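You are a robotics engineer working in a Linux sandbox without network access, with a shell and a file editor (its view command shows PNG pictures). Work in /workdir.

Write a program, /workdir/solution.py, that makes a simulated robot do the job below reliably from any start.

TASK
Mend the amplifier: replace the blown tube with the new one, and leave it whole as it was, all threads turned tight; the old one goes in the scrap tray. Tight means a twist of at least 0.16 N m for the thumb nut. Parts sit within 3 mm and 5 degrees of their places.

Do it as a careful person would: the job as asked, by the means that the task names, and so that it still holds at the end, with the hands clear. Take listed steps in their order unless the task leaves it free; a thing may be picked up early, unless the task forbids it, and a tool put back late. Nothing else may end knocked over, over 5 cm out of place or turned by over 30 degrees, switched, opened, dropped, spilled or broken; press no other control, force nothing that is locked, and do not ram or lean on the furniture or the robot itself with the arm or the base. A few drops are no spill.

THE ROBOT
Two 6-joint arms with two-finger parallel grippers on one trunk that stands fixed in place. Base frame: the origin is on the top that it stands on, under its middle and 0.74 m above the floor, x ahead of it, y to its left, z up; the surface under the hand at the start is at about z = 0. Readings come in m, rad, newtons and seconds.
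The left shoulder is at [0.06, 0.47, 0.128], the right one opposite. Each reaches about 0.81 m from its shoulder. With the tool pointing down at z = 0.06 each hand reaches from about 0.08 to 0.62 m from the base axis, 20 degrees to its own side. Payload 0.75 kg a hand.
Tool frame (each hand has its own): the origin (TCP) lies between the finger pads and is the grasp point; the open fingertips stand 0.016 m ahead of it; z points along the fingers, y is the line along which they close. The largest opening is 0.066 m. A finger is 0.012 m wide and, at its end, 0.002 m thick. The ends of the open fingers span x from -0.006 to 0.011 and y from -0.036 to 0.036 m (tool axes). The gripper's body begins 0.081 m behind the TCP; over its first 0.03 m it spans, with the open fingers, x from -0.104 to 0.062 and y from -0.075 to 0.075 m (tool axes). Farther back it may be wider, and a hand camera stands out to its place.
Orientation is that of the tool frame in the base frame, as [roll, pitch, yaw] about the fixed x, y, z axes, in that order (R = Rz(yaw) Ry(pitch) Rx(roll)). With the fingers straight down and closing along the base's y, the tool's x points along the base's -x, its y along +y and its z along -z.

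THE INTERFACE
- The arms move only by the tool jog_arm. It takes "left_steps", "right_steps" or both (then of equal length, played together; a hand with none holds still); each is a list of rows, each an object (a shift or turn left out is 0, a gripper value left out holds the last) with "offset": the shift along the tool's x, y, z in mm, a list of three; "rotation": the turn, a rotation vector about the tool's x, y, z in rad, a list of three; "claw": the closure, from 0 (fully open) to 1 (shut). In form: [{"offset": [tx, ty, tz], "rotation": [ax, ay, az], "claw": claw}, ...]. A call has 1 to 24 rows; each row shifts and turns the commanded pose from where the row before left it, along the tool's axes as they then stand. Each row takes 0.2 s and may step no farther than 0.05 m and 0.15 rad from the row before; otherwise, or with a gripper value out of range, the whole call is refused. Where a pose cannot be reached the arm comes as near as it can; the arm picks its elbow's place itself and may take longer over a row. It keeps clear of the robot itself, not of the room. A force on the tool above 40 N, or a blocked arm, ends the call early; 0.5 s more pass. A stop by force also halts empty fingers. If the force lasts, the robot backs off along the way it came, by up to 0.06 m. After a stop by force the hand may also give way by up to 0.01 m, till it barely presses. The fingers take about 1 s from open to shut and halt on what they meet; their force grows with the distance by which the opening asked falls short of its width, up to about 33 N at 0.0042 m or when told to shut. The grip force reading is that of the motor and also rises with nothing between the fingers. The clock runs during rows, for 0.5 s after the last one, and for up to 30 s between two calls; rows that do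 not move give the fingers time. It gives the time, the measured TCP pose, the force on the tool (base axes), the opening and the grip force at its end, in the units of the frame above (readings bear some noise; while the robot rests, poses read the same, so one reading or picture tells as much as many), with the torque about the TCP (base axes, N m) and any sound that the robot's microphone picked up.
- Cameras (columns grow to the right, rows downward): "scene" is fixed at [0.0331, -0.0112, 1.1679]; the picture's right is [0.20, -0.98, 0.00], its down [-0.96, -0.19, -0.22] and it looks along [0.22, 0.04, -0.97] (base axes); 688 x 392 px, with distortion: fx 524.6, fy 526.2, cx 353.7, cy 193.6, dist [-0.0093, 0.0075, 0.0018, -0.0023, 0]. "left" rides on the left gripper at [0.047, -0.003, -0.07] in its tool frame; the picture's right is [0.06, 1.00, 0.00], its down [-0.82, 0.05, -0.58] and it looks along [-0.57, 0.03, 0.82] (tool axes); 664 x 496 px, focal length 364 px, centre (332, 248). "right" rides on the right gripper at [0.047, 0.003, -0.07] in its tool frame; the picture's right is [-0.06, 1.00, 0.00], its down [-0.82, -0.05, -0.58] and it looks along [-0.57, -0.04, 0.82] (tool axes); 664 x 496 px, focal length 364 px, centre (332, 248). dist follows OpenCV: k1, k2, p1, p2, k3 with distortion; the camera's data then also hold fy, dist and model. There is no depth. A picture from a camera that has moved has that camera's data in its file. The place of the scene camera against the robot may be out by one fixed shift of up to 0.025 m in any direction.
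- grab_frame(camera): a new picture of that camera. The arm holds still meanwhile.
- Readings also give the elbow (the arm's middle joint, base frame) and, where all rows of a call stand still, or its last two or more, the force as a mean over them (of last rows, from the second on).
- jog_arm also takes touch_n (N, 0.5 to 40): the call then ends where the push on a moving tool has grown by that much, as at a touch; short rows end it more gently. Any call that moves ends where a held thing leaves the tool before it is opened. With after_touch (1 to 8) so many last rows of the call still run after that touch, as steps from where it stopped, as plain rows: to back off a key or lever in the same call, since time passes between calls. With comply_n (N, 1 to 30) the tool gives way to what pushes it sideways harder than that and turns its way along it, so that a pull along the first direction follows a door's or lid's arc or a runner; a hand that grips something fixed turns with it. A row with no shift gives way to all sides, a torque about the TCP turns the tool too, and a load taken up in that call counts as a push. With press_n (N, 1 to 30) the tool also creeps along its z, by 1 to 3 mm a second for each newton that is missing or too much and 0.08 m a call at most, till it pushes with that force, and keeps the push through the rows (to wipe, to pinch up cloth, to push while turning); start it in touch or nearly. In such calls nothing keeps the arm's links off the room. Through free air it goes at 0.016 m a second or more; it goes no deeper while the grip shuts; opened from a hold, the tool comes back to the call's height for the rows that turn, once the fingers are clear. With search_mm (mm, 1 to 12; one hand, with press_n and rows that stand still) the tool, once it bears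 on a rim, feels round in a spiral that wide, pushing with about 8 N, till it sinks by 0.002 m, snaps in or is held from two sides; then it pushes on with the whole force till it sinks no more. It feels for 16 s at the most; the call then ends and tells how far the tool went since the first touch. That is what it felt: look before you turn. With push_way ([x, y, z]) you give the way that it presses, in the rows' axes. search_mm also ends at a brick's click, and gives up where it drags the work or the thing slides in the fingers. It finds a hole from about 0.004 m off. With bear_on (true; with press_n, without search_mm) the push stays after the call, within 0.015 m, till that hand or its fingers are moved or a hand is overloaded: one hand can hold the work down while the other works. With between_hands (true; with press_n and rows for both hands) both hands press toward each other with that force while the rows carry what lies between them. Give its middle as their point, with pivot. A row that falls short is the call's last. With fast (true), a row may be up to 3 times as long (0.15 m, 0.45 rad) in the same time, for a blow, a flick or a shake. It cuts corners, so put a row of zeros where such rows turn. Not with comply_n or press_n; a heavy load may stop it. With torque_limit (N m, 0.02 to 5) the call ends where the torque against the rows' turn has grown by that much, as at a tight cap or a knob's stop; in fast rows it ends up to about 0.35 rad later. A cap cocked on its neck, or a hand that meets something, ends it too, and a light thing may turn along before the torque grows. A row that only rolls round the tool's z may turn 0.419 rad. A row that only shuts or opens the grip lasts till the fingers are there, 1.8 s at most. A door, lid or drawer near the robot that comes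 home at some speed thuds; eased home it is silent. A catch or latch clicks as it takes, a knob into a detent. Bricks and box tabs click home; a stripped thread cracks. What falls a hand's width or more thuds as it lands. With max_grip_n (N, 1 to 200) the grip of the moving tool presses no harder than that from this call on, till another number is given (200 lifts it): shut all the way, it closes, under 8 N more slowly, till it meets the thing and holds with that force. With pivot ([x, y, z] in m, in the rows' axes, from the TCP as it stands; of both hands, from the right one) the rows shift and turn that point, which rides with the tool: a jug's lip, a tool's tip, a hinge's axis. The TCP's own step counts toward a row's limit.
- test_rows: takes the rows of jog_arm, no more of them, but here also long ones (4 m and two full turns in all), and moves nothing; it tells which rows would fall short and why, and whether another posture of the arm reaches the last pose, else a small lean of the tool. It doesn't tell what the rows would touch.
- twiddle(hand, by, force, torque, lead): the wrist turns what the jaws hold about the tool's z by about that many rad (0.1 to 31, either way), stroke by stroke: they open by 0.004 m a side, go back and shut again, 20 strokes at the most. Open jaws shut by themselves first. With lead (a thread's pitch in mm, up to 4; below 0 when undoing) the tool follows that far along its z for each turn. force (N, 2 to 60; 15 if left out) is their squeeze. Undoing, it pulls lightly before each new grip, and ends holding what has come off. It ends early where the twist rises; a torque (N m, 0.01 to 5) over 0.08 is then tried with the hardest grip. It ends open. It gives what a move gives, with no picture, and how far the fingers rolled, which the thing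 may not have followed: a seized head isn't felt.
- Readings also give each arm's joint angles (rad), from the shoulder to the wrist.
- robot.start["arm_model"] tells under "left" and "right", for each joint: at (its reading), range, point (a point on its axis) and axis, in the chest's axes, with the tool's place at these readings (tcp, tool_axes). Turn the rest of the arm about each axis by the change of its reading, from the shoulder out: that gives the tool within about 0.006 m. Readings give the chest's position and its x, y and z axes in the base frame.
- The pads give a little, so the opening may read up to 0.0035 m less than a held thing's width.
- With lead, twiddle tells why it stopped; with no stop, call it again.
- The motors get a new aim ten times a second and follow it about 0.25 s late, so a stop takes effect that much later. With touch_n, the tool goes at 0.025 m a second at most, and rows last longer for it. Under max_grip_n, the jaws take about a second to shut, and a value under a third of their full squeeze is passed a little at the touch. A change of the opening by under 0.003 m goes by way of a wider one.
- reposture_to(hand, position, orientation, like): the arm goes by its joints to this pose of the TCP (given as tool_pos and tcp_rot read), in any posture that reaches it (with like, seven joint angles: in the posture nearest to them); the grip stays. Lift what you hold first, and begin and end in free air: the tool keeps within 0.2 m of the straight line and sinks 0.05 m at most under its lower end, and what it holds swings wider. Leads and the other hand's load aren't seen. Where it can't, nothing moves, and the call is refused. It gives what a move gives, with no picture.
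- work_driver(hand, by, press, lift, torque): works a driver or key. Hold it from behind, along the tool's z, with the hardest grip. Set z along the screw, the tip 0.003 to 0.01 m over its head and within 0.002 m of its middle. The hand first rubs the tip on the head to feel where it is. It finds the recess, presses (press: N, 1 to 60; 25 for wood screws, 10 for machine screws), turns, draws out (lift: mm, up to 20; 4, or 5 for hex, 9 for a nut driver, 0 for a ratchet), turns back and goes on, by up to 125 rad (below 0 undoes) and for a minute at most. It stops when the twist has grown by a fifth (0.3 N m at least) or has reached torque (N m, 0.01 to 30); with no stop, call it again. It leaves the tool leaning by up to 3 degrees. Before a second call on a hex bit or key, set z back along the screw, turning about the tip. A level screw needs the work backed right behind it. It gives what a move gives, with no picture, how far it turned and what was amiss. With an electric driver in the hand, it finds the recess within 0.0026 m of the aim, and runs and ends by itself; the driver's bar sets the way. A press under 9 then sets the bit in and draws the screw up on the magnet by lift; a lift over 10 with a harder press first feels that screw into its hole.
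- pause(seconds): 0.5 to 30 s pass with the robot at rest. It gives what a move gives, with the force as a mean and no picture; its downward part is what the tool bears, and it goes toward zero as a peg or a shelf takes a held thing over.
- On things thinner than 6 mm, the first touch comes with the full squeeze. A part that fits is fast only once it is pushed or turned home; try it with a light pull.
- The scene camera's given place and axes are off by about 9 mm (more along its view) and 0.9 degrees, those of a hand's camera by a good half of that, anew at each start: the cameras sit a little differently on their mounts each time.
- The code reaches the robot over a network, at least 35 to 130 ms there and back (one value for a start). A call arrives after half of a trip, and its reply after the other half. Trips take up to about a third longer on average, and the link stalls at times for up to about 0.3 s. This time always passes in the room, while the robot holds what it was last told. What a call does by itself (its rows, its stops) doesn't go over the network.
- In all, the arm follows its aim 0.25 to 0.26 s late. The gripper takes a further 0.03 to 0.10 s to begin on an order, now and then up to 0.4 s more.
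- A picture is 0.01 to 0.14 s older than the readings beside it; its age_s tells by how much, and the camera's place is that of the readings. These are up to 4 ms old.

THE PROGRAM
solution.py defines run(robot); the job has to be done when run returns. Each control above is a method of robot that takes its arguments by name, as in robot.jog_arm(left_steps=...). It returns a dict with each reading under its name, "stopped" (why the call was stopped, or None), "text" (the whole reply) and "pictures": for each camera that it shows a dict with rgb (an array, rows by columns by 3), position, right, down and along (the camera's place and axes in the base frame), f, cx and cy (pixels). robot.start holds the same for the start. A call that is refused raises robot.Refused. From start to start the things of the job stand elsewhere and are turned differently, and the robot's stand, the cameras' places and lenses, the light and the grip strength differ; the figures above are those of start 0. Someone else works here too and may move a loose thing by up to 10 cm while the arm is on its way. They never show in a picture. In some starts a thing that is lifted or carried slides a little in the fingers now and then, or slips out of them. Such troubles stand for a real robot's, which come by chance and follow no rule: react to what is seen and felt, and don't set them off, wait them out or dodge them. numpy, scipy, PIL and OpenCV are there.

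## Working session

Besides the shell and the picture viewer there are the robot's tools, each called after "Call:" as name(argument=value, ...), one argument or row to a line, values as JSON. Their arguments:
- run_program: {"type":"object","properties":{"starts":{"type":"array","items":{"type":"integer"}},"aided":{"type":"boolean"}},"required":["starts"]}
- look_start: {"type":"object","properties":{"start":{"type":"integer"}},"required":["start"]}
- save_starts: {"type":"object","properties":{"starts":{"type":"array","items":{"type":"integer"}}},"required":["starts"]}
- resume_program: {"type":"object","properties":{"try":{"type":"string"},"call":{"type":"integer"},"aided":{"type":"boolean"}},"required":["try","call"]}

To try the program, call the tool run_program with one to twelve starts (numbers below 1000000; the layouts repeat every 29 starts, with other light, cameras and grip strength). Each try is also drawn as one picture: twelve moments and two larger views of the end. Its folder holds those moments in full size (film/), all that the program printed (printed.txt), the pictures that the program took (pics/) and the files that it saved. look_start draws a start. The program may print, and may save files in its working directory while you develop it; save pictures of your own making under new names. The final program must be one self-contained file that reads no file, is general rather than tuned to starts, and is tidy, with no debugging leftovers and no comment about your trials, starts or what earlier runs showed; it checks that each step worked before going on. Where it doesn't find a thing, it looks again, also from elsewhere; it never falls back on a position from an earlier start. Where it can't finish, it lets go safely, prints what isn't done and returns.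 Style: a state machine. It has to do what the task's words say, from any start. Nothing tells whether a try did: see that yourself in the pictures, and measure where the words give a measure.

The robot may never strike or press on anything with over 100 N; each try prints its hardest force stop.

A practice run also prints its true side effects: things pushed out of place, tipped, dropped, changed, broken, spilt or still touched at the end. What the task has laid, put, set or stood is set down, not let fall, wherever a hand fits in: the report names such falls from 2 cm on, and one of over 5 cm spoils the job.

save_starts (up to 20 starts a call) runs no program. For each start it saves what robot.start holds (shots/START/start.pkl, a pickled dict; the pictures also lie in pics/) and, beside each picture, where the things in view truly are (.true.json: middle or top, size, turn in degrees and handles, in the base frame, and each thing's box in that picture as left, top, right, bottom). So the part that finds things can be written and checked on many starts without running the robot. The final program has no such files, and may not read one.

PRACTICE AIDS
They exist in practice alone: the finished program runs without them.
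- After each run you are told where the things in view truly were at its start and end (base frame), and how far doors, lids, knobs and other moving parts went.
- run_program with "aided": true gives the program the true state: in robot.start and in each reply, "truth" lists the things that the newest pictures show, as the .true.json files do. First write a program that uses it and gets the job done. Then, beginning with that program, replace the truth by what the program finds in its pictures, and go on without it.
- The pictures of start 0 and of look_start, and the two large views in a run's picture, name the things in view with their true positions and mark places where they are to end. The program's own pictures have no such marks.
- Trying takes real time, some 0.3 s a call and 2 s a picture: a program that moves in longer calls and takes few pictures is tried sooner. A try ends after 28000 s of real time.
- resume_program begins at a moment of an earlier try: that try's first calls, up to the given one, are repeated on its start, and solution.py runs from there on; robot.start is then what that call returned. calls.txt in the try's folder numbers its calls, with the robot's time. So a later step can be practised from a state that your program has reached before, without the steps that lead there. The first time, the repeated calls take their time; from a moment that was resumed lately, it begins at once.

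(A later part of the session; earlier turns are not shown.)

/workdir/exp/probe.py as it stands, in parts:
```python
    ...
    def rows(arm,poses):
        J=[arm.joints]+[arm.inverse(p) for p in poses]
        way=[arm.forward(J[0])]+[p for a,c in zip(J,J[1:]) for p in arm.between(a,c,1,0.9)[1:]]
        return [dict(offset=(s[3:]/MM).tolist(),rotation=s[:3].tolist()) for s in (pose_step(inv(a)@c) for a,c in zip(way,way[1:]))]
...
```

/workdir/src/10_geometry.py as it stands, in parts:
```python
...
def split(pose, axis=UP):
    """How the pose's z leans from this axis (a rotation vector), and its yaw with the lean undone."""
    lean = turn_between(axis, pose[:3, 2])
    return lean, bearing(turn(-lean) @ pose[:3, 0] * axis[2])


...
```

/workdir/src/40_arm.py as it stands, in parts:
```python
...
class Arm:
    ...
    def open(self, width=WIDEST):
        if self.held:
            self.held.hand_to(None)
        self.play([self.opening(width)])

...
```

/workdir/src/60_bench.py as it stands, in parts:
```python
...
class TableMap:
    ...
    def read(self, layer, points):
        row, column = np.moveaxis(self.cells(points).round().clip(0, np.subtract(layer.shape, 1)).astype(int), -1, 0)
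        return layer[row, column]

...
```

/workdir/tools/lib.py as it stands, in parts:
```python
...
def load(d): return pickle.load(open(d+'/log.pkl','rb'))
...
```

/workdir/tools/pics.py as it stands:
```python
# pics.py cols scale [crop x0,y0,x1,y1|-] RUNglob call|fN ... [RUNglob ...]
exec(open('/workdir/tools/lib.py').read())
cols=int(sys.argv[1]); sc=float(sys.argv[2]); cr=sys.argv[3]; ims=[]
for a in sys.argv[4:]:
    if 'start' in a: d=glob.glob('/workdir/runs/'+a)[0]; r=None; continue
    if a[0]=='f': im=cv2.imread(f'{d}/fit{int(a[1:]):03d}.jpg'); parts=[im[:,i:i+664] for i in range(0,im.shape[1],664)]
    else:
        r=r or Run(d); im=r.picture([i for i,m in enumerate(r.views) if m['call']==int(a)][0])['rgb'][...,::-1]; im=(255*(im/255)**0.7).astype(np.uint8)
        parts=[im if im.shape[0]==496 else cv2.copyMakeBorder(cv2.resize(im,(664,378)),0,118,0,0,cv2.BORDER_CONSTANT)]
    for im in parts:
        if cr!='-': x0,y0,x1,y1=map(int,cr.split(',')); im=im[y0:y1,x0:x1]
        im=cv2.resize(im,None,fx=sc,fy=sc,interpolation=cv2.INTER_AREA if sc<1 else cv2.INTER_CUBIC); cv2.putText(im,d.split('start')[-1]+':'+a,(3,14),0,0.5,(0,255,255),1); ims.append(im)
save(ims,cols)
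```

```bash
cd /workdir && tools/seg 039_start2026 18 46; cat > tools/ampmove.py <<'E'
# when did the amplifier move (aided runs)
import sys,glob,pickle,re,os,numpy as np
for d in sorted(sum((glob.glob('/workdir/runs/'+a) for a in sys.argv[1:]),[])):
    if not os.path.exists(d+'/log.pkl') or not os.path.exists(d+'/dev.txt'): continue
    L=pickle.load(open(d+'/log.pkl','rb')); st=[(int(a),b) for a,b in re.findall(r'=== #(\d+) (.*)',open(d+'/dev.txt').read())]
    last=None; out=[]
    for i,(n,kw,o) in enumerate(L):
        t=o.get('truth'); t=t['things'] if isinstance(t,dict) else t or []
        for x in t:
            if x['name']=='tube amplifier' and n!='jog_arm':
                p=np.r_[np.array(x['centre'])*1000,x['yaw']]
                if last is not None and (np.abs(p-last[1])>(0.6,0.6,0.6,0.3)).any(): out.append(f"#{last[0]}-{i} {[b for a,b in st if a<=last[0]][-1:]} {(p-last[1]).round(1)}")
                last=i,p
    if out: print(d.split('/')[-1],*out,sep='\n   ')
E
python3 tools/ampmove.py '02[45]*' '03[0169]*' 2>&1 | tail -50
```

```text
#18   f15 take_in/align 0.92 n196 chi0.8
#19 t41 l 24 | [216.7 471.8 277.5][-1.1 -1.3] hd -0.0 F[2 -0 2] Tz0.00 w65.9
#20 t42 l 2 | [216.1 471.8 277.5][-1.1 -1.2] hd 0.1 F[1 -0 1] Tz0.00 w65.9
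#21   f16 take_in/align 0.66 n141 chi0.2
#21   locate scrap tray: ok f19 0.96/0.89 n120 of6 [95.0 233.8 0.0][0.0 0.0] yaw 0.0 d0.0mm 0.0deg 
#21   locate tube rest: ok f23 1.00/0.62 n13 of6 [61.3 596.6 0.0][0.0 0.0] yaw -89.7 d0.0mm 0.0deg TRUE-est[135.7 -451.6 0.0] yaw 0 tilt 0
#21   locate new tube: ok f29 0.81/0.55 n77 of6 [-146.9 254.0 -2.9][-0.2 -0.2] yaw -0.1 d0.0mm 0.0deg unmarked TRUE-est[244.0 -79.2 2.3] yaw 200 tilt 0
=== #21 undo_nut left nut
#22 t72 l 1 | [215.6 471.8 277.2][-1.1 -1.0] hd 0.1 F[1 -0 0] Tz0.01 w34.0
#23 t76 l 15 | [244.4 49.3 114.5][-14.6 -0.5] hd -90.4 F[-1 3 -0] Tz-0.01 w34.0
#24   f35 take_in/align 0.75 n139 chi1.4
#24   locate left nut: ok f36 0.78/0.49 n56 of1 [0.0 125.9 59.7][-0.1 -0.1] yaw -89.4 d0.3mm 0.7deg TRUE-est[-0.0 0.1 0.8] yaw 0 tilt 0
#25 t79 l 6 | [250.2 46.6 83.9][-15.0 -0.1] hd -90.0 F[-1 2 -0] Tz0.03 w34.0
#26 t80 l 3 | [250.1 46.9 83.3][-15.0 -0.1] hd -89.7 F[1 -2 1] Tz-0.02 w34.0
#27 t81 l 3 | [248.6 49.5 78.5][-14.9 0.0] hd -90.0 F[1 -1 0] Tz0.02 w34.0
#28 t84 l 11 g=200 | [254.9 36.0 90.5][-18.3 -1.4] hd -62.1 F[1 -1 -0] Tz-0.05 w0.0 stopped in row 10 (left hand): the held thing left the tool
!!! TROUBLE the left hand was stopped: stopped in row 10 (left hand): the held thing left the tool
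=== #28 recover left nut
#29 t85 l 1 | [254.5 35.8 90.5][-18.3 -1.4] hd -62.3 F[-1 1 -1] Tz0.03 w12.0
#30 t87 l 8 | [253.9 37.2 123.3][-17.7 -1.1] hd -62.2 F[1 -1 -1] Tz0.00 w12.0
#31 t88 r 1 | [218.1 -467.1 281.5][1.2 -0.4] hd 0.0 F[0 1 -0] Tz-0.02 w65.9
#32   f37 take_in/align 0.70 n85 chi2.8
=== #32 undo_nut left nut
#33 t90 l 1 | [253.8 37.1 124.6][-17.6 -1.0] hd -62.2 F[-1 1 -2] Tz0.02 w33.8
#34 t91 l 6 | [248.8 52.8 113.2][-15.0 -0.2] hd -90.2 F[3 -4 1] Tz-0.02 w34.0
#35   f38 take_in/align 0.72 n66 chi1.3
#35   locate left nut: ok f39 0.75/0.50 n54 of1 [0.0 125.9 59.7][-0.0 -0.1] yaw -89.1 d0.1mm 0.2deg TRUE-est[0.0 0.0 -0.2] yaw -31 tilt 0
#36 t94 l 6 | [247.6 53.9 87.2][-15.5 -0.3] hd -89.7 F[0 -0 1] Tz-0.05 w34.0
#37 t95 l 3 | [248.2 53.5 83.7][-15.3 -0.3] hd -89.7 F[0 1 -0] Tz0.02 w34.0
#38 t96 l 3 | [248.3 55.0 82.6][-15.0 0.2] hd -90.2 F[-1 1 0] Tz0.01 w34.0
#39 t101 l 15 g=10 | [235.4 54.2 79.0][-14.3 1.1] hd -1.4 F[-5 4 -1] Tz-0.03 w16.1
#40 t107 l 19 g=10 | [247.7 54.9 82.1][-15.0 0.1] hd -0.9 F[1 -2 -0] Tz-0.06 w24.1
#41 t112 l 19 g=10 | [248.0 54.4 81.8][-15.0 0.1] hd -0.9 F[2 -4 0] Tz-0.06 w23.9
#42 t118 l 19 g=10 | [247.7 54.2 81.8][-15.1 0.1] hd -0.4 F[0 -2 1] Tz-0.07 w23.9
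#43 t124 l 19 g=10 | [248.2 54.0 82.4][-15.1 0.0] hd -0.5 F[0 -2 0] Tz-0.05 w23.9
#44 t129 l 19 g=10 | [247.9 54.0 81.0][-15.1 0.1] hd -0.5 F[1 -2 1] Tz-0.04 w23.9
#45 t131 l 5 | [248.1 54.8 80.8][-14.8 0.1] hd -89.8 F[1 -2 1] Tz0.00 w33.8
=== #45 undo_nut left nut
#46   f40 take_in/align 0.77 n88 chi2.2
#46   locate left nut: ok f41 0.77/0.49 n56 of1 [-0.4 125.9 62.1][0.2 0.1] yaw -90.1 d0.7mm 1.0deg TRUE-est[1.4 0.2 0.4] yaw 246 tilt 0
   #384-391 ['start_nut left thumb nut'] [-1.  0.  0.  0.]
025_start226
   #285-292 ['start_nut right thumb nut'] [-1.  0.  0.  0.]
025_start227
   #473-477 ['start_nut left thumb nut'] [-1.  0.  0.  0.]
025_start228
   #24-35 ['undo_nut left thumb nut'] [-1.  0.  0.  0.]
   #74-86 ['undo_nut right thumb nut'] [1. 0. 0. 0.]
   #86-95 ['undo_nut right thumb nut'] [-1.  0.  0.  0.]
   #95-103 ['lift_nut right thumb nut'] [1. 0. 0. 0.]
   #298-305 ['start_nut right thumb nut'] [-1.  0.  0.  0.]
   #309-319 ['wind_nut right thumb nut'] [1. 0. 0. 0.]
030_start150
   #25-32 ['undo_nut left thumb nut'] [-1.  0.  0.  0.]
030_start214
   #25-32 ['undo_nut left thumb nut'] [-1.  0.  0.  0.]
   #109-120 ['undo_nut right thumb nut'] [1. 0. 0. 0.]
030_start301
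   #380-387 ['start_nut left thumb nut'] [-1.  0.  0.  0.]
   #453-489 ['tighten_nut left thumb nut'] [-1. -1.  0.  1.]
030_start324
   #321-328 ['start_nut right thumb nut'] [-1.  0.  0.  0.]
031_start313
   #396-403 ['start_nut right thumb nut'] [-1.  0.  0.  0.]
031_start334
   #369-376 ['start_nut right thumb nut'] [-1.  0.  0.  0.]
   #376-380 ['start_nut right thumb nut'] [1. 0. 0. 0.]
036_start424
   #458-462 ['start_nut left thumb nut'] [-1.  0.  0.  0.]
036_start433
   #469-473 ['start_nut left thumb nut'] [-1.  0.  0.  0.]
036_start439
   #88-94 ['undo_nut right thumb nut'] [-1.  0.  0.  0.]
   #94-103 ['undo_nut right thumb nut'] [1. 0. 0. 0.]
036_start445
   #344-352 ['start_nut right thumb nut'] [-1.  0.  0.  0.]
   #366-374 ['wind_nut right thumb nut'] [1. 0. 0. 0.]
039_start2001
   #293-300 ['start_nut right thumb nut'] [-1.  0.  0.  0.]
039_start2026
   #24-32 ['undo_nut left thumb nut'] [-3.  6.  0.  0.]
039_start2030
   #24-30 ['undo_nut left thumb nut'] [-1.  0.  0.  0.]
   #41-49 ['undo_nut left thumb nut'] [1. 0. 0. 0.]
   #78-84 ['undo_nut right thumb nut'] [-1.  0.  0.  0.]
   #319-328 ['wind_nut right thumb nut'] [1. 0. 0. 0.]
   #390-398 ['start_nut left thumb nut'] [-1.  0.  0.  0.]
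039_start2033
   #282-289 ['start_nut right thumb nut'] [-1.  0.  0.  0.]
   #310-350 ['tighten_nut right thumb nut'] [1. 0. 0. 0.]
```

```bash
cd /workdir && tools/seg 039_start2026 0 18 | grep -v -E ' (r|l) [0-9]+ \|'; grep -n -E "^=== " runs/039_start2026/dev.txt | tail -12 | tr '\n' ' '; echo; tools/seg 039_start2026 46 92; python3 tools/pics.py 3 0.62 - 039_start2026 f12 f36 f39 2>&1 | tail -3
```

```text
=== #0 survey None
#1   f1 f/overview 1.00 n16 chi0.3
#1   f7 seek/align 0.64 n133 chi0.8
#2   f8 survey/see_fingers 1.00 n104 chi1.7
#5   f9 take_in/align 0.97 n231 chi2.1
#7   f10 take_in/align 0.87 n201 chi0.8
#9   f11 take_in/align 0.89 n220 chi0.9
#10   f12 survey/see_fingers 1.00 n95 chi1.1
#14   f13 take_in/align 0.94 n199 chi1.7
#16   f14 take_in/align 0.97 n191 chi0.8
#18   f15 take_in/align 0.92 n196 chi0.8
362:=== #287 fit_cage cage 400:=== #319 pick right thumb nut 414:=== #330 start_nut right thumb nut 432:=== #344 wind_nut right thumb nut 443:=== #353 wind_nut right thumb nut 453:=== #361 tighten_nut right thumb nut 494:=== #399 pick left thumb nut 508:=== #410 start_nut left thumb nut 535:=== #431 wind_nut left thumb nut 547:=== #441 wind_nut left thumb nut 558:=== #450 tighten_nut left thumb nut 601:=== #490 finish None 
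#46   f40 take_in/align 0.77 n88 chi2.2
#46   locate left nut: ok f41 0.77/0.49 n56 of1 [-0.4 125.9 62.1][0.2 0.1] yaw -90.1 d0.7mm 1.0deg TRUE-est[1.4 0.2 0.4] yaw 246 tilt 0
#47 t133 l 3 | [246.9 55.4 80.8][-14.6 0.1] hd -89.8 F[-0 -1 -0] Tz-0.04 w33.8
#48 t134 l 3 | [248.2 55.3 82.5][-14.8 -0.1] hd -89.5 F[0 0 -0] Tz-0.02 w33.8
#49 t136 l 3 | [247.7 55.0 82.6][-14.8 0.1] hd -90.0 F[1 0 -2] Tz0.02 w33.8
#50 t140 l 15 g=10 | [247.0 53.7 84.6][-15.0 -0.1] hd -0.4 F[1 -2 1] Tz-0.02 w23.9
#51 t146 l 19 g=10 | [246.4 53.6 84.2][-15.0 0.0] hd -0.3 F[-1 2 1] Tz0.00 w23.8
#52 t152 l 19 g=10 | [245.8 53.3 85.0][-15.1 -0.1] hd -0.7 F[1 -4 -2] Tz-0.06 w23.9
#53 t158 l 19 g=10 | [247.4 54.0 85.8][-15.0 -0.1] hd -0.0 F[-1 1 2] Tz-0.05 w23.9
#54 t164 l 19 g=10 | [246.7 53.6 86.0][-15.1 -0.1] hd -0.4 F[1 -2 -0] Tz-0.02 w23.9
#55 t169 l 15 g=10 | [246.6 53.4 85.9][-15.0 -0.3] hd -0.5 F[1 1 -0] Tz-0.06 w23.8
#56 t170 l 5 | [246.4 52.9 86.1][-15.2 -0.2] hd -89.8 F[0 0 -1] Tz0.00 w33.8
=== #56 lift_nut left nut
#57   f42 take_in/align 0.73 n87 chi1.0
#57   locate left nut: ok f43 0.84/0.55 n61 of1 [-0.3 126.1 65.1][0.1 0.4] yaw -90.8 d0.3mm 0.7deg TRUE-est[1.2 -0.1 0.4] yaw 201 tilt 0
#58 t172 l 3 | [246.4 53.7 86.2][-15.0 -0.2] hd -89.5 F[1 -1 0] Tz-0.02 w33.8
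#59 t173 l 3 | [246.2 54.0 86.2][-14.9 -0.1] hd -89.5 F[1 -2 -1] Tz0.01 w33.8
#60 t178 l 11 g=20 | [246.4 54.3 87.0][-14.9 -0.2] hd -90.3 F[2 -3 0] Tz-0.03 w22.4
#61 t178 l 2 g=200 | [246.4 54.3 87.0][-14.9 -0.2] hd -90.3 F[1 -3 -1] Tz-0.02 w22.0
#62 t180 l 5 | [246.4 54.5 87.4][-14.7 -0.3] hd -90.2 F[4 -7 -7] Tz-0.05 w22.0
#63 t182 l 5 | [246.6 54.8 88.6][-14.5 -0.1] hd -90.3 F[4 -8 -12] Tz0.01 w22.0
#64   f44 take_in/align 0.69 n71 chi0.8
#64   gauge left nut: ok f45 0.84/0.42 n41 of1 [-0.2 126.2 65.5][0.4 -0.1] yaw -90.7 d1.2mm 0.1deg TRUE-est[1.2 -0.2 -0.0] yaw -68 tilt 0
#65 t184 l 6 | [246.7 55.1 87.9][-14.9 -0.4] hd -90.2 F[1 -2 1] Tz-0.02 w22.0
#66 t185 l 1 | [246.1 56.1 87.6][-14.6 -0.2] hd -90.2 F[-1 0 -1] Tz0.00 w34.0
=== #66 lift_nut left nut
#67   f46 take_in/align 0.71 n83 chi0.9
#67   locate left nut: ok f47 0.81/0.57 n59 of1 [-0.2 126.1 65.3][0.1 0.2] yaw -91.4 d0.4mm 0.9deg TRUE-est[1.2 -0.1 0.2] yaw -68 tilt 0
#68 t187 l 3 | [248.4 55.1 89.5][-15.1 -0.2] hd -89.8 F[-1 2 0] Tz-0.05 w34.0
#69 t188 l 3 | [246.1 55.3 85.7][-14.8 -0.2] hd -89.7 F[0 0 1] Tz0.01 w34.0
#70 t189 l 3 | [246.0 53.7 87.3][-15.0 -0.2] hd -89.7 F[0 0 0] Tz-0.01 w34.0
#71 t193 l 11 g=20 | [246.2 53.4 88.8][-15.2 -0.1] hd -90.2 F[1 -2 -0] Tz-0.01 w22.4
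#72 t194 l 2 g=200 | [246.0 53.7 88.7][-15.1 -0.1] hd -89.7 F[0 -0 -0] Tz0.07 w22.2
#73 t196 l 5 | [246.1 53.7 92.6][-14.9 -0.0] hd -89.8 F[0 -0 -2] Tz-0.01 w22.2
#74 t198 l 5 | [246.0 53.3 97.6][-15.0 0.0] hd -89.9 F[0 -2 0] Tz0.03 w22.2
#75 t199 l 5 | [245.9 54.6 100.0][-14.8 -0.0] hd -89.7 F[1 -0 -1] Tz-0.02 w22.2
#76   f48 take_in/align 0.67 n76 chi1.1
#76   gauge left nut: ok f49 0.96/0.50 n49 of1 [-0.3 127.0 78.0][-1.1 0.9] yaw -91.0 d1.6mm 1.8deg TRUE-est[1.1 -0.2 0.5] yaw 23 tilt 2
#77 t201 l 4 | [247.2 54.8 113.9][-14.4 -0.1] hd -89.7 F[0 -0 -1] Tz0.02 w22.2
=== #77 set_aside left nut
#78   f50 take_in/align 0.71 n90 chi0.2
#79 t203 l 4 | [284.8 53.9 110.1][-13.5 -1.0] hd -89.0 F[-0 -0 0] Tz0.03 w22.2
#80   f51 take_in/align 0.67 n113 chi1.0
#80   gauge left nut: ok f52 1.00/0.83 n49 of1 [39.0 125.8 87.9][-0.6 0.5] yaw -90.5 d0.4mm 1.0deg TRUE-est[-0.0 0.1 -0.4] yaw 23 tilt 1
#81 t205 l 5 | [282.6 51.0 88.8][-12.9 -1.6] hd -89.2 F[-0 0 0] Tz-0.02 w22.2
#82 t206 l 3 | [283.9 52.5 87.0][-12.7 -1.5] hd -89.0 F[0 1 0] Tz-0.04 w22.2
#83   f53 take_in/align 0.76 n139 chi1.0
#83   gauge left nut: ok f54 1.00/0.78 n52 of1 [37.3 124.6 64.8][-0.1 0.3] yaw -90.5 d0.3mm 0.3deg TRUE-est[0.7 0.4 0.7] yaw 23 tilt 0
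#84 t208 l 4 | [284.7 52.5 85.9][-12.6 -1.9] hd -88.7 F[0 0 -1] Tz-0.02 w22.2
#85 t210 l 5 | [285.0 51.5 83.3][-12.8 -1.9] hd -88.9 F[0 -2 1] Tz-0.04 w22.2
#86 t212 l 5 | [283.4 51.4 80.6][-12.8 -2.0] hd -89.0 F[-0 1 0] Tz-0.01 w22.2
#87 t213 l 5 | [283.8 51.5 80.0][-12.8 -1.9] hd -89.1 F[-2 4 0] Tz0.03 w22.2
#88 t215 l 4 | [284.9 49.9 80.4][-13.2 -2.2] hd -89.0 F[-0 1 4] Tz-0.01 w22.2
#89 t216 l 1 | [284.0 49.9 80.3][-13.1 -2.1] hd -89.0 F[-0 1 -1] Tz-0.03 w22.2
#90 t216 l 1 | [284.2 49.5 80.4][-13.2 -2.2] hd -89.0 F[-1 1 -0] Tz0.01 w34.2
#91 t218 l 7 | [284.6 48.6 128.9][-12.9 -2.1] hd -88.8 F[-0 -0 -2] Tz0.01 w34.2
#92   f55 take_in/align 0.79 n114 chi1.0
#92   locate left nut: ok f56 0.84/0.74 n59 of1 [38.7 121.5 57.6][-0.1 -0.1] yaw -91.5 d0.5mm 1.3deg TRUE-est[0.3 0.5 0.9] yaw 24 tilt 0
=== #92 undo_nut right nut
```

View /workdir/view/a.png

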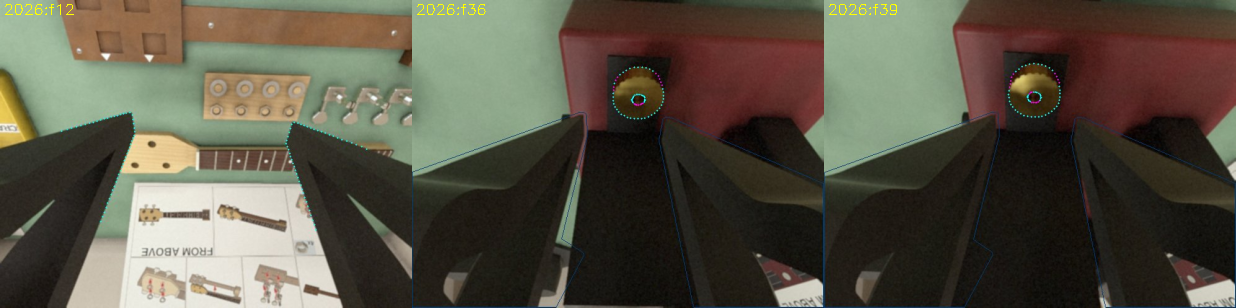

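```bash
cd /workdir && cat > tools/strokes.py <<'E'
import sys,glob,re,numpy as np
n=0; Z=[]
for d in sorted(sum((glob.glob('/workdir/runs/'+a+'/dev.txt') for a in sys.argv[1:]),[])):
    for part in open(d).read().split('=== '):
        st=part.split()[1:3]
        if not st or st[0] not in('undo_nut','wind_nut','lift_nut','tighten_nut'): continue
        L=[l for l in part.split('\n') if ' Tz' in l]; k=next((i for i,l in enumerate(L) if 'grip_n=' in l),None)
        if not k: continue
        P=lambda l:np.array([float(x) for x in re.search(r'\| \[([^\]]*)',l)[1].split()]); W=lambda l:float(re.search(r' w([\d.]+)',l)[1])
        if st[0]=='undo_nut' and 'grip_n=200' in L[k]: Z.append((L[k].split()[2],P(L[k-1])[2],np.linalg.norm(P(L[k])-P(L[k-1]))))
        for j,l in enumerate(L[k:]):
            if 'grip_n=' not in l: continue
            n+=1; c=P(l)-P(L[k-1])
            if W(l)<21 or np.linalg.norm(c[:2])>5: print(d.split('/')[-2],st,l.split()[0],l.split()[2],'stroke',j,re.search(r'grip_n=\d+',l)[0],'from',P(L[k-1]),'creep',c.round(1),'w',W(l))
print(n,'strokes')
for s in 'lr':
    z=np.array([x[1:] for x in Z if x[0]==s]); print(s,len(z),'z',np.percentile(z[:,0],[0,5,25,50,75,95,100]).round(1),'creep',np.percentile(z[:,1],[50,90,100]).round(1))
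E
python3 tools/strokes.py '02[459]*' '03[0169]*' 2>&1 | tail -30
cat > tools/where.py <<'E'
import sys,glob,json
d=glob.glob('/workdir/runs/'+sys.argv[1])[0]; a,b=map(int,sys.argv[2:4])
for f in sorted(glob.glob(d+'/pics/*.json')):
    n=f.split('/')[-1][:-5]
    if 'true' not in n and a<=int(n.split('_')[0])<=b: print(n[:5]+('' if 'scene' in n else str([round(1000*x) for x in json.load(open(f))['position']]).replace(' ','')),end=' ')
print()
E
python3 tools/where.py 038_start2033 20 700
```

```text
024_start156 ['wind_nut', 'left'] #375 l stroke 0 grip_n=10 from [298.7 -98.   83.8] creep [10.9 -1.3 -0.7] w 21.2
024_start156 ['wind_nut', 'left'] #376 l stroke 1 grip_n=10 from [298.7 -98.   83.8] creep [ 6.5 -1.6 -2.2] w 23.8
024_start156 ['wind_nut', 'left'] #377 l stroke 2 grip_n=10 from [298.7 -98.   83.8] creep [10.  -0.8 -2.7] w 22.3
024_start156 ['wind_nut', 'left'] #378 l stroke 3 grip_n=10 from [298.7 -98.   83.8] creep [ 6.6 -1.8 -2.4] w 23.4
024_start156 ['wind_nut', 'left'] #388 l stroke 2 grip_n=10 from [ 299.5 -100.4   86.1] creep [2.5 1.2 9.6] w 0.0
025_start150 ['undo_nut', 'left'] #28 l stroke 0 grip_n=200 from [ 301.2 -101.2   78.5] creep [12.8  1.1  7.4] w 18.9
025_start214 ['wind_nut', 'left'] #427 l stroke 4 grip_n=10 from [ 299.6 -100.7   91.9] creep [3.  1.  1.3] w 0.0
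025_start214 ['wind_nut', 'left'] #437 l stroke 3 grip_n=10 from [298.1 -98.4  79.5] creep [ 2.7 -1.9 13.5] w 0.0
025_start214 ['wind_nut', 'left'] #438 l stroke 4 grip_n=10 from [298.1 -98.4  79.5] creep [ 1.6 -4.4 14.3] w 0.0
025_start225 ['undo_nut', 'left'] #27 l stroke 0 grip_n=200 from [145.7  50.4  81.1] creep [-4.8 -1.8 -0.7] w 23.4
029_start301 ['wind_nut', 'left'] #467 l stroke 0 grip_n=10 from [298.1 -98.4  80.4] creep [18.8  6.1  1.8] w 5.9
036_start439 ['undo_nut', 'right'] #92 r stroke 0 grip_n=200 from [ 252.4 -206.2   80.3] creep [5.3 1.  1.8] w 23.6
039_start2026 ['undo_nut', 'left'] #28 l stroke 0 grip_n=200 from [248.6  49.5  78.5] creep [  6.3 -13.5  12. ] w 0.0
039_start2026 ['undo_nut', 'left'] #39 l stroke 0 grip_n=10 from [248.3  55.   82.6] creep [-12.9  -0.8  -3.6] w 16.1
2918 strokes
l 52 z [78.4 79.  80.7 81.4 81.9 82.7 83.1] creep [ 2.   4.5 19.1]
r 62 z [78.4 79.4 80.9 81.3 81.8 82.4 83.1] creep [1.4 3.3 5.7]
020_l[235,28,323] 022_l[269,-9,345] 026_s 030_l[208,70,167] 037_l[204,66,137] 053_l[203,67,140] 064_l[204,67,144] 072_l[204,68,154] 074_s 076_l[240,69,173] 078_l[237,68,147] 087_l[238,63,185] 092_r[193,-317,166] 098_r[192,-316,136] 112_r[192,-315,137] 123_r[192,-313,140] 130_r[191,-314,155] 133_s 135_r[212,-307,165] 137_r[212,-308,142] 145_r[214,-308,185] 150_r[184,-163,296] 157_r[186,-167,354] 158_s 161_r[-146,-259,217] 163_r[-146,-261,193] 172_r[-145,-258,239] 175_r[145,-117,257] 182_r[142,-118,215] 183_s 189_l[320,246,236] 190_r[174,117,116] 204_s 206_l[242,198,180] 208_l[258,6,173] 211_l[56,-34,206] 216_r[81,-236,203] 218_r[167,-134,207] 221_r[-47,-131,200] 225_r[17,-144,195] 233_r[16,-149,155] 236_r[145,-116,237] 242_r[146,-119,203] 245_r[145,-116,203] 250_r[146,-115,203] 255_r[146,-116,203] 261_r[147,-116,199] 266_r[146,-117,203]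 273_r[146,-113,199] 274_r[146,-112,199] 277_l[96,26,183] 282_r[146,-118,202] 283_l[97,25,184] 294_r[145,-122,188] 295_l[97,25,184] 298_r[144,-121,233] 302_r[143,-121,247] 311_r[144,-121,210] 314_l[91,26,181] 319_r[146,-116,199] 320_l[91,25,181] 325_r[146,-118,201] 326_l[91,25,182] 329_r[146,-117,201] 330_l[91,24,181] 332_r[148,-118,199] 333_l[92,24,181] 341_r[149,-120,194] 342_l[92,24,182] 343_r[150,-119,194] 344_l[92,24,182] 348_r[151,-115,220] 351_l[99,26,181] 356_r[146,-118,200] 357_l[99,26,182] 367_r[145,-123,184] 368_l[99,25,182] 371_r[144,-123,227] 375_r[142,-120,250] 384_r[141,-122,213] 386_l[88,24,185] 391_r[146,-117,201] 392_l[88,24,186] 397_r[145,-118,200] 398_l[88,23,186] 406_r[142,-119,184] 407_l[88,23,186] 408_r[142,-119,184] 409_l[88,23,186] 412_r[143,-120,229] 416_r[-143,-262,231] 425_r[-144,-264,210] 429_l[102,97,206] 432_r[186,-167,345] 433_l[102,97,207] 437_r[186,-168,260] 438_l[103,96,207] 449_r[188,-168,244] 450_l[103,96,207] 454_r[189,-170,298] 459_r[212,-304,170] 465_r[212,-309,160] 467_r[194,-317,169] 470_r[189,-315,152] 474_r[190,-315,152] 481_r[190,-315,142] 485_r[189,-315,142] 496_r[191,-316,142] 505_r[190,-316,136] 541_r[192,-318,168] 545_l[227,69,164] 553_l[224,66,160] 555_l[203,68,169] 560_l[204,69,151] 563_l[203,69,152] 571_l[204,68,146] 576_l[204,69,153] 579_l[203,69,155] 586_l[203,68,145] 592_l[204,70,153] 599_l[204,70,143] 605_l[204,71,152] 614_l[205,70,143] 619_l[202,70,152] 625_l[202,70,144] 631_l[205,71,152] 634_l[204,70,152] 641_l[205,68,143] 645_l[202,72,151] 654_l[202,72,139] 659_l[202,71,141] 670_l[202,66,145] 680_l[204,67,141] 
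```

```bash
cd /workdir && cat > tools/raw.py <<'E'
# raw.py cols scale crop|- RUN name ... : pictures of a final-build run
import sys,glob,cv2,numpy as np
cols=int(sys.argv[1]); sc=float(sys.argv[2]); cr=sys.argv[3]; ims=[]
for a in sys.argv[4:]:
    if 'start' in a: d=glob.glob('/workdir/runs/'+a)[0]; continue
    im=cv2.imread(glob.glob(f'{d}/pics/{a}*.png')[0]); im=(255*(im/255)**0.7).astype(np.uint8)
    if cr!='-': x0,y0,x1,y1=map(int,cr.split(',')); im=im[y0:y1,x0:x1]
    im=cv2.resize(im,None,fx=sc,fy=sc,interpolation=cv2.INTER_AREA if sc<1 else cv2.INTER_CUBIC); cv2.putText(im,a,(3,14),0,0.5,(0,255,255),1); ims.append(im)
while len(ims)%cols: ims.append(0*ims[0])
cv2.imwrite('/workdir/view/a.png',np.vstack([np.hstack(ims[i:i+cols]) for i in range(0,len(ims),cols)]))
E
python3 tools/raw.py 6 1.0 230,40,440,330 038_start2033 282_r 294_r 298_r 367_r 371_r 412_r 563_l 571_l 586_l 599_l 654_l 659_l 2>&1 | tail -3
```

```text
(no output)
```

View /workdir/view/a.png

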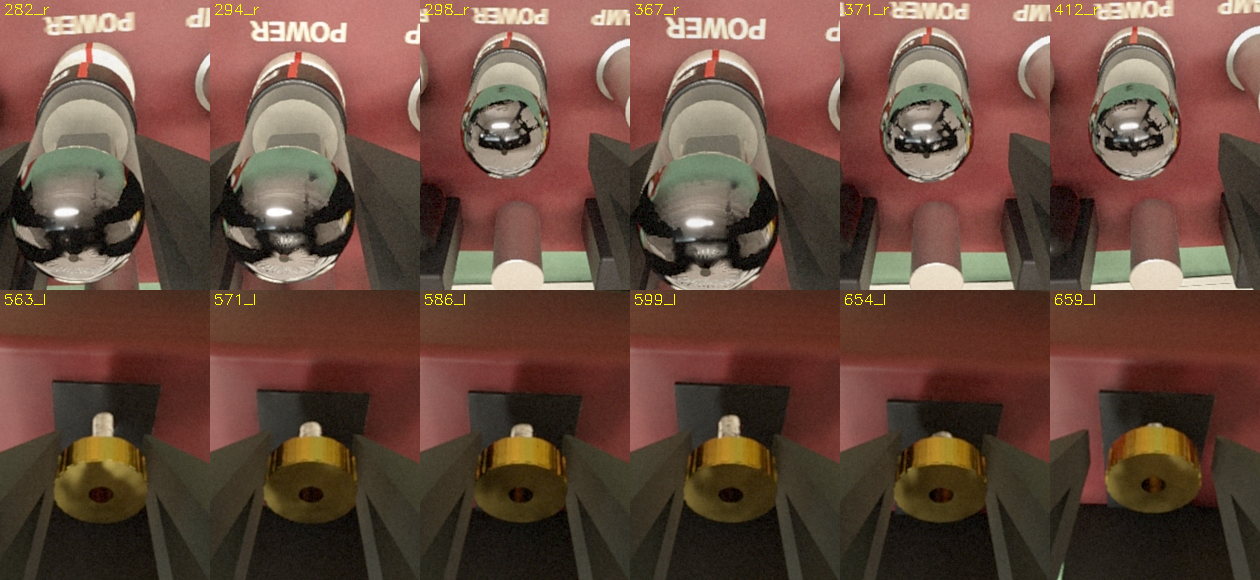

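```bash
cd /workdir && cat > tools/tries.py <<'E'
import sys,glob,re,collections,numpy as np
H=collections.defaultdict(collections.Counter); Y=[]; N=[]
for d in sorted(sum((glob.glob('/workdir/runs/'+a+'/dev.txt') for a in sys.argv[1:]),[])):
    t=open(d).read(); parts=t.split('=== ')[1:]
    c=collections.Counter(' '.join(p.split()[1:3]) for p in parts)
    for k,v in c.items():
        if k.split()[0] in('start_nut','plug_in','fit_cage','lift_nut','tighten_nut'): H[k][v]+=1
    for i,p in enumerate(parts):
        st=p.split()[1]
        if st=='plug_in':
            m=re.search(r'locate new tube: ok.*?\[([^\]]*)\]\[([^\]]*)\] yaw (\S+).*TRUE-est\[([^\]]*)\] yaw (\S+)',p)
            if m: Y.append((float(m[3]),(float(m[5])+180)%360-180,*map(float,m[1].split())))
        if st=='start_nut':
            g=re.findall(r'gauge .*? ok.*?\[([^\]]*)\]\[([^\]]*)\] yaw.*TRUE-est\[([^\]]*)\]',p)
            if len(g)>1:
                f=lambda s:np.array([*map(float,s.split())]); ok=i+1<len(parts) and parts[i+1].split()[1]!='start_nut'
                e=f(g[-2][0]); seat=np.array([0,126*np.sign(e[1]),60]); 
                N.append((d.split('/')[-2][:3]+'/'+d.split('start')[-1][:-8],p.split()[2][0],ok,f(g[-2][2]),e+f(g[-2][2])-seat,f(g[-1][0])-seat,f(g[-1][0])+f(g[-1][2])-seat))
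for k in sorted(H): print(k,sorted(H[k].items()))
Y=np.array(Y); print('tube yaw est-true',len(Y),(Y[:,0]-Y[:,1]).mean().round(2),(Y[:,0]-Y[:,1]).std().round(2),'est>3',Y[abs(Y[:,0])>2.8].tolist(),'true max',abs(Y[:,1]).max(),'corr y',np.corrcoef(Y[:,0]-Y[:,1],Y[:,3])[0,1])
for s in 'lr':
    E=np.array([n[3] for n in N if n[1]==s and abs(n[3]).max()<10]); print(s,len(E),'TRUE-est before lowering',E.mean(0).round(2),E.std(0).round(2))
for n in N:
    if not n[2]: print(n[0],n[1],'T-e',n[3],'true before',n[4].round(1),'est after',n[5].round(1),'true after',n[6].round(1))
E
python3 tools/tries.py '025*' '029*' '03[0169]*' 2>&1 | tail -60
```

```text
fit_cage cage [(1, 37), (2, 2)]
lift_nut left [(1, 42), (2, 3)]
lift_nut right [(1, 45)]
plug_in new [(1, 27), (2, 10), (3, 3)]
start_nut left [(1, 34), (2, 3), (4, 1)]
start_nut right [(1, 36), (2, 2)]
tighten_nut left [(1, 29), (2, 8), (3, 1)]
tighten_nut right [(1, 38)]
tube yaw est-true 40 0.18 0.92 est>3 [[3.2, 4.0, -0.0, 0.2, 58.5], [6.0, 4.0, -0.8, 0.1, 57.6]] true max 4.0 corr y -0.28153176912100747
l 44 TRUE-est before lowering [0.17 0.24 0.42] [0.49 0.41 0.43]
r 40 TRUE-est before lowering [0.1  0.04 0.14] [0.48 0.33 0.43]
025/219 l T-e [-0.1  0.2  0.8] true before [ 0.   1.  13.5] est after [-0.1 -1.2  9.1] true after [ 0.  -1.   9.5]
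025/219 l T-e [ 0.4 -0.2  0. ] true before [ 0.9 -1.  16.5] est after [ 0.  -1.2  8.9] true after [ 0.  -1.   9.5]
025/228 l T-e [-0.3  0.4  0.5] true before [-1.   0.  16.5] est after [ 1.4 -1.8  9.8] true after [ 1.1 -1.1 10.5]
029/334 r T-e [ 0.2 -0.1  0.2] true before [ 0.   0.  16.5] est after [0.7 1.2 9. ] true after [1.  1.  9.5]
030/150 l T-e [ 1.4 -0.1  0.3] true before [ 1.   0.  15.5] est after [0.2 0.9 9.4] true after [1.  1.1 9.5]
031/311 l T-e [0.3 0.6 0.9] true before [ 0.9  1.  15.5] est after [ 0.6 -4.   9.4] true after [ 1.  -3.1 10.5]
036/420 r T-e [-0.   0.1  0.5] true before [ 0.   0.9 16.5] est after [ 1.6  1.7 10.1] true after [ 2.   2.1 10.5]
```

```bash
cd /workdir && python3 tools/where.py 038_start2030 20 700; echo; python3 tools/where.py 032_start2001 20 700
```

```text
021_l[358,-2,339] 025_s 029_l[299,69,159] 037_l[298,66,134] 053_l[296,66,135] 066_l[297,67,139] 076_l[297,67,152] 078_s 080_l[332,66,167] 083_l[330,69,138] 096_l[331,66,179] 100_r[300,-325,165] 107_r[298,-324,134] 119_r[295,-324,137] 130_r[295,-323,140] 138_r[295,-325,154] 141_s 143_r[333,-326,166] 146_r[333,-326,139] 156_r[332,-328,180] 160_r[297,-179,299] 169_r[296,-176,357] 170_s 173_r[167,-224,223] 175_r[167,-225,198] 185_r[169,-225,240] 188_r[257,-129,254] 195_r[253,-126,214] 196_s 202_l[416,252,234] 203_r[289,106,115] 218_s 220_l[108,141,198] 222_l[182,-20,194] 226_l[42,17,217] 230_r[75,-12,193] 237_r[82,-11,153] 242_r[256,-130,236] 244_r[253,-130,205] 250_r[254,-130,199] 256_r[254,-130,205] 260_r[254,-130,205] 270_r[254,-131,189] 273_r[254,-131,235] 276_r[167,-224,240] 283_r[166,-224,215] 287_l[163,66,206] 290_r[297,-176,344] 291_l[163,66,206] 296_r[297,-176,264] 297_l[163,65,206] 300_r[297,-177,263] 301_l[163,65,206] 311_r[297,-177,247] 312_l[163,65,206] 315_r[297,-176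,298] 320_r[334,-322,165] 327_r[332,-323,162] 329_r[295,-325,164] 333_r[295,-324,149] 340_r[294,-324,139] 344_r[293,-324,139] 356_r[294,-324,141] 367_r[294,-324,136] 404_r[294,-326,164] 408_l[332,62,156] 415_l[336,62,154] 417_l[294,64,165] 421_l[297,66,149] 431_l[297,66,140] 435_l[297,66,140] 445_l[297,66,140] 456_l[298,66,137] 501_l[298,65,165] 

020_l[319,31,304] 022_l[357,-1,344] 026_s 030_l[299,66,162] 040_s 043_l[295,71,165] 060_l[296,70,133] 074_l[295,70,139] 080_l[295,71,140] 084_l[296,71,140] 092_l[295,71,152] 094_s 096_l[334,77,166] 098_l[333,74,142] 107_l[332,74,181] 112_r[297,-318,166] 118_r[297,-320,135] 132_r[296,-320,138] 142_r[296,-320,142] 150_r[296,-319,156] 152_s 154_r[334,-320,165] 156_r[332,-316,143] 164_r[335,-316,189] 169_r[294,-173,299] 176_r[294,-173,361] 177_s 180_r[135,-225,222] 182_r[136,-224,198] 192_r[136,-224,241] 195_r[253,-122,252] 201_r[251,-125,219] 202_s 208_l[413,242,229] 209_r[288,107,116] 226_s 228_l[102,142,202] 230_l[176,-23,198] 233_l[42,16,218] 238_r[75,-9,196] 246_r[79,-9,155] 250_r[252,-126,239] 255_r[252,-124,205] 260_r[250,-125,206] 265_r[251,-126,205] 276_r[251,-127,189] 279_r[250,-126,234] 282_r[134,-225,241] 290_r[134,-224,215] 294_l[161,69,209] 297_r[294,-173,348] 298_l[161,69,209] 303_r[295,-172,264] 304_l[160,68,210] 309_r[296,-172,264] 310_l[160,68,210] 312_r[295,-172,264] 313_l[160,68,210] 319_r[296,-173,265] 320_l[160,68,210] 331_r[297,-174,247] 332_l[160,68,210] 335_r[297,-175,301] 341_r[334,-319,167] 347_r[334,-317,161] 349_r[296,-320,168] 354_r[296,-320,152] 358_r[295,-319,153] 363_r[295,-320,151] 371_r[294,-319,142] 375_r[294,-319,142] 386_r[296,-319,142] 396_r[295,-319,138] 433_r[296,-319,168] 437_l[305,62,164] 445_l[313,69,157] 448_l[295,72,164] 451_l[296,72,151] 459_l[296,72,139] 463_l[296,72,140] 475_l[296,70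,140] 484_l[296,70,135] 524_l[296,70,163] 
```

```bash
cd /workdir && cat > tools/land.py <<'E'
import sys,glob,re,numpy as np
f=lambda s:np.array([*map(float,s.split())])
for d in sorted(sum((glob.glob('/workdir/runs/'+a+'/dev.txt') for a in sys.argv[1:]),[])):
    parts=open(d).read().split('=== ')[1:]; rows={}
    for p in parts:
        st=' '.join(p.split()[1:3])
        if st.split()[0] in('plug_in','start_nut','fit_cage'):
            g=[f(x) for x in re.findall(r'gauge .*? ok.*?\[([^\]]*)\]',p)]
            if not g: continue
            seat=np.array([0,126*np.sign(g[-1][1])*('nut' in st),59]); g=[x-seat for x in g]
            k=max([i for i,x in enumerate(g[:-1]) if x[2]>13.2],default=None)
            if k is not None: rows.setdefault(st,[]).append('(%.1f,%.1f)>(%.1f,%.1f,z%.0f)'%(*g[k][:2],*g[k+1]))
    for st,r in rows.items():
        if len(r)>1: print(d.split('/')[-2][:3]+'/'+d.split('start')[-1][:-8],st,*r)
E
python3 tools/land.py '02[459]*' '03[0169]*' 2>&1 | tail -40
```

```text
024/149 plug_in new (0.2,-0.6)>(1.8,2.3,z11) (0.4,0.3)>(0.5,-0.4,z0)
024/153 plug_in new (-0.2,0.1)>(0.5,1.6,z10) (-0.4,-0.5)>(0.5,-0.4,z-0)
024/155 fit_cage cage (-0.1,0.8)>(0.8,-1.2,z10) (0.3,-0.4)>(1.1,0.4,z-1)
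024/156 plug_in new (0.3,0.2)>(1.0,0.3,z10) (0.3,-0.4)>(0.2,-0.3,z1)
024/166 plug_in new (-0.7,-0.0)>(1.2,2.6,z10) (0.6,0.4)>(7.2,0.5,z10) (-0.0,-0.8)>(-0.2,-0.2,z0)
024/166 start_nut right (-0.8,-0.3)>(1.7,2.6,z10) (-0.6,-0.3)>(-0.3,0.1,z7)
024/173 plug_in new (0.3,-0.5)>(-0.3,1.3,z12) (-0.0,0.6)>(0.3,-0.4,z0)
024/173 start_nut left (-0.3,0.5)>(1.5,-3.0,z10) (-0.1,0.6)>(2.5,-2.6,z10) (0.7,-1.0)>(-0.2,-0.7,z6)
025/143 plug_in new (0.6,0.3)>(-0.3,1.6,z10) (0.3,0.2)>(0.3,-0.2,z1)
025/143 fit_cage cage (-0.1,-0.5)>(1.2,1.5,z9) (0.2,-0.6)>(0.9,0.1,z-1)
025/219 start_nut left (0.1,0.8)>(-0.1,-1.2,z10) (0.1,0.6)>(-0.4,3.6,z12) (0.5,-0.8)>(0.0,-1.2,z10) (0.3,0.3)>(0.2,-0.2,z7)
025/226 plug_in new (0.4,-0.7)>(1.1,1.3,z11) (0.2,0.6)>(0.1,-0.3,z1)
025/227 plug_in new (1.9,-3.4)>(0.1,0.2,z12) (-0.0,-0.3)>(3.6,6.6,z12) (0.1,-0.4)>(0.9,-0.3,z-0)
025/228 start_nut left (-0.7,-0.4)>(1.4,-1.8,z11) (0.5,-0.1)>(-0.1,-0.4,z6)
029/301 plug_in new (-0.2,-0.4)>(6.4,7.7,z11) (0.1,-0.9)>(0.8,-0.5,z-0)
029/334 start_nut right (-0.2,0.1)>(0.7,1.2,z10) (0.4,0.2)>(0.1,0.3,z7)
029/340 plug_in new (0.3,-0.1)>(-0.5,1.3,z10) (0.1,-0.2)>(0.1,-0.1,z1)
029/357 plug_in new (0.5,0.1)>(1.8,3.0,z10) (0.1,-0.6)>(0.6,-0.3,z-0)
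030/150 start_nut left (-0.4,0.1)>(0.2,0.9,z10) (-0.1,0.2)>(-0.4,0.0,z7)
030/324 plug_in new (0.7,0.1)>(2.4,2.6,z10) (-0.1,-0.1)>(0.2,-0.2,z0)
031/308 plug_in new (0.3,1.2)>(0.3,-0.0,z-1) (0.4,0.5)>(0.4,-0.3,z1)
031/311 start_nut left (0.6,0.4)>(0.6,-4.0,z10) (-0.5,-0.6)>(-0.2,-0.4,z6)
036/420 start_nut right (0.0,0.8)>(1.6,1.7,z11) (0.1,0.0)>(-0.2,0.3,z6)
036/443 plug_in new (-0.5,-0.2)>(1.1,3.3,z12) (0.2,0.7)>(0.5,0.1,z1)
036/445 plug_in new (-0.6,0.1)>(0.1,1.1,z11) (0.6,-0.3)>(0.1,-0.1,z1)
```

```bash
cd /workdir && cat > tools/drift.py <<'E'
import sys,glob,re,collections,numpy as np
f=lambda s:np.array([*map(float,s.split())]); R=collections.defaultdict(list)
for d in sorted(sum((glob.glob('/workdir/runs/'+a+'/dev.txt') for a in sys.argv[1:]),[])):
    parts=open(d).read().split('=== ')[1:]; seen=set()
    for p in parts:
        st=' '.join(p.split()[1:3])
        if st.split()[0] in('plug_in','start_nut'):
            L=p.split('\n'); G=[(i,f(m[1])) for i,l in enumerate(L) for m in [re.search(r'gauge .*? ok.*?\[([^\]]*)\]',l)] if m]
            k=max([j for j,(i,x) in enumerate(G[:-1]) if x[2]>72.2],default=None)
            if k is None: continue
            M=[(i,f(m[1]),f(m[2]),l.split()[2]) for i,l in enumerate(L) for m in [re.search(r'\| \[([^\]]*)\]\[([^\]]*)\]',l)] if m]
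            b=[m for m in M if m[0]<G[k][0]][-1]; A=[m for m in M if m[0]>G[k][0]][:4]
            if len(A)<4: continue
            out=b[1][:2]-(60,470 if b[3]=='l' else -470); out/=np.linalg.norm(out); B=np.array([out,[-out[1],out[0]]])
            e0=G[k][1][:2]-(0,126*np.sign(G[k][1][1])*('nut' in st)); h=22 if 'nut' in st else 66
            foot=lambda m:m[1][:2]+h*np.radians([-m[2][1],m[2][0]])
            row=np.r_[B@e0,np.concatenate([np.r_[B@(e0+foot(a)-foot(b)),G[k][1][2]-59+a[1][2]-b[1][2]] for a in A])]
            R[st.split()[0],'first' if st not in seen else 'later','ok' if G[k+1][1][2]<67.5 else 'FAIL'].append(row); seen.add(st)
for k in sorted(R):
    X=np.array(R[k]); print(k,len(X)); print('   med',np.median(X,0).round(1)); print('   sd ',X.std(0).round(1))
E
python3 tools/drift.py '02[459]*' '03[0169]*' 2>&1 | tail -40
```

```text
('plug_in', 'first', 'FAIL') 14
   med [-0.2 -0.4  0.5  0.2 13.8  0.9 -0.2 11.9  1.1 -0.2 10.5  1.8 -0.  10.6]
   sd  [0.8 0.8 1.1 1.2 1.7 0.7 1.  2.  1.  1.2 1.9 1.  1.1 1.8]
('plug_in', 'first', 'ok') 37
   med [ 0.  -0.1 -0.1  0.1 13.7 -0.2 -0.  10.9 -0.3 -0.2  8.8 -0.2 -0.4  6.4]
   sd  [0.4 0.4 1.1 0.7 1.2 1.  0.6 1.1 0.7 0.7 1.4 0.7 0.6 1. ]
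('plug_in', 'later', 'FAIL') 2
   med [ 0.2 -0.2  0.6  0.3 13.8  1.3  0.3 11.3  1.9 -0.  10.4  2.2  0.2 10.6]
   sd  [0.5 0.1 0.3 0.4 0.6 1.  0.3 0.2 0.3 0.6 0.2 0.6 0.  0.2]
('plug_in', 'later', 'ok') 15
   med [-0.1 -0.2 -0.1 -0.  14.   0.5 -0.1 11.7 -0.2 -0.1  9.2 -0.2 -0.3  7.1]
   sd  [0.5 0.3 0.9 0.7 0.9 1.  0.5 0.6 0.7 0.6 1.  0.5 0.6 0.9]
('start_nut', 'first', 'FAIL') 8
   med [-0.1  0.3  0.6  0.2 14.5  0.4  0.1 11.9  0.8  0.2 11.   2.2  0.1 10.1]
   sd  [0.4 0.4 0.8 0.8 1.  0.7 0.8 1.5 1.1 0.5 0.9 0.9 0.5 0.8]
('start_nut', 'first', 'ok') 90
   med [ 0.1  0.1  0.   0.1 14.2 -0.1  0.2 11.7 -0.   0.   9.6  0.1  0.1  7.1]
   sd  [0.4 0.4 0.8 0.8 1.2 0.9 0.7 1.2 0.8 0.6 1.1 0.7 0.6 1. ]
('start_nut', 'later', 'FAIL') 3
   med [-0.6  0.2  0.1  0.7 14.4  0.5  0.5 13.4  0.7 -0.5 10.3  1.4  0.4  9.9]
   sd  [0.7 0.1 0.5 0.6 0.4 0.7 0.7 1.1 0.1 0.7 0.4 0.4 0.8 0.4]
('start_nut', 'later', 'ok') 8
   med [ 0.2  0.2 -0.2  0.7 14.7  1.1  0.4 13.4  0.5  0.4 10.7  0.3  0.4  8.2]
   sd  [0.5 0.4 0.7 1.1 0.8 0.9 0.9 0.9 0.7 0.6 1.4 0.3 0.7 1.1]
```

```bash
cd /workdir && for d in runs/03[3469]*/; do echo $(basename $d) $(grep -m1 "locate tube rest" $d/dev.txt | sed 's/.*rest: //; s/ d0.0mm.*//'); done | awk 'NF>1' | cut -c1-110
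```

```text
034_start400 ok f26 0.73/0.84 n37 of7 [-50.9 226.1 0.0][0.0 0.0] yaw 2.5
034_start401 ok f26 0.86/0.77 n69 of6 [-51.6 225.6 0.0][0.0 0.0] yaw 0.2
034_start402 ok f26 0.84/0.77 n51 of6 [-50.6 224.9 0.0][0.0 0.0] yaw 0.1
034_start405 ok f31 0.84/0.70 n48 of6 [-50.2 226.2 0.0][0.0 0.0] yaw 0.4
034_start409 ok f24 0.86/0.71 n49 of6 [-52.2 225.4 0.0][0.0 0.0] yaw 0.3
034_start412 ok f24 0.74/0.84 n48 of7 [-50.3 225.5 0.0][0.0 0.0] yaw 0.0
034_start413 ok f25 0.87/0.81 n52 of6 [-50.2 225.7 0.0][0.0 0.0] yaw 0.3
034_start414 ok f24 0.80/0.66 n65 of6 [-125.4 111.1 0.0][0.0 0.0] yaw -9.3
034_start415 ok f25 0.92/0.51 n60 of6 [-50.0 223.1 0.0][0.0 0.0] yaw 0.1
034_start416 ok f23 0.79/0.76 n55 of6 [-51.0 225.7 0.0][0.0 0.0] yaw 0.0
036_start420 ok f23 0.71/0.83 n47 of7 [-50.5 225.8 0.0][0.0 0.0] yaw -0.1
036_start424 ok f28 0.75/0.72 n58 of6 [-83.2 245.2 0.0][0.0 0.0] yaw -9.7
036_start433 ok f26 0.95/0.67 n76 of6 [-147.9 177.6 0.0][0.0 0.0] yaw -21.7
036_start439 FAIL f23 0.75/0.46 n9 of6 (2.1s)
036_start443 ok f23 0.91/0.74 n70 of6 [-125.1 110.7 0.0][0.0 0.0] yaw -9.5
036_start445 ok f23 0.83/0.79 n64 of6 [-51.0 225.3 0.0][0.0 0.0] yaw 0.2
039_start2001 ok f25 0.86/0.84 n48 of6 [-51.6 227.2 0.0][0.0 0.0] yaw 0.3
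039_start2026 ok f23 1.00/0.62 n13 of6 [61.3 596.6 0.0][0.0 0.0] yaw -89.7
039_start2030 ok f28 0.85/0.69 n51 of6 [-55.1 227.1 0.0][0.0 0.0] yaw 1.0
039_start2033 ok f26 0.51/0.60 n41 of7 [-49.9 225.4 0.0][0.0 0.0] yaw 0.0
```

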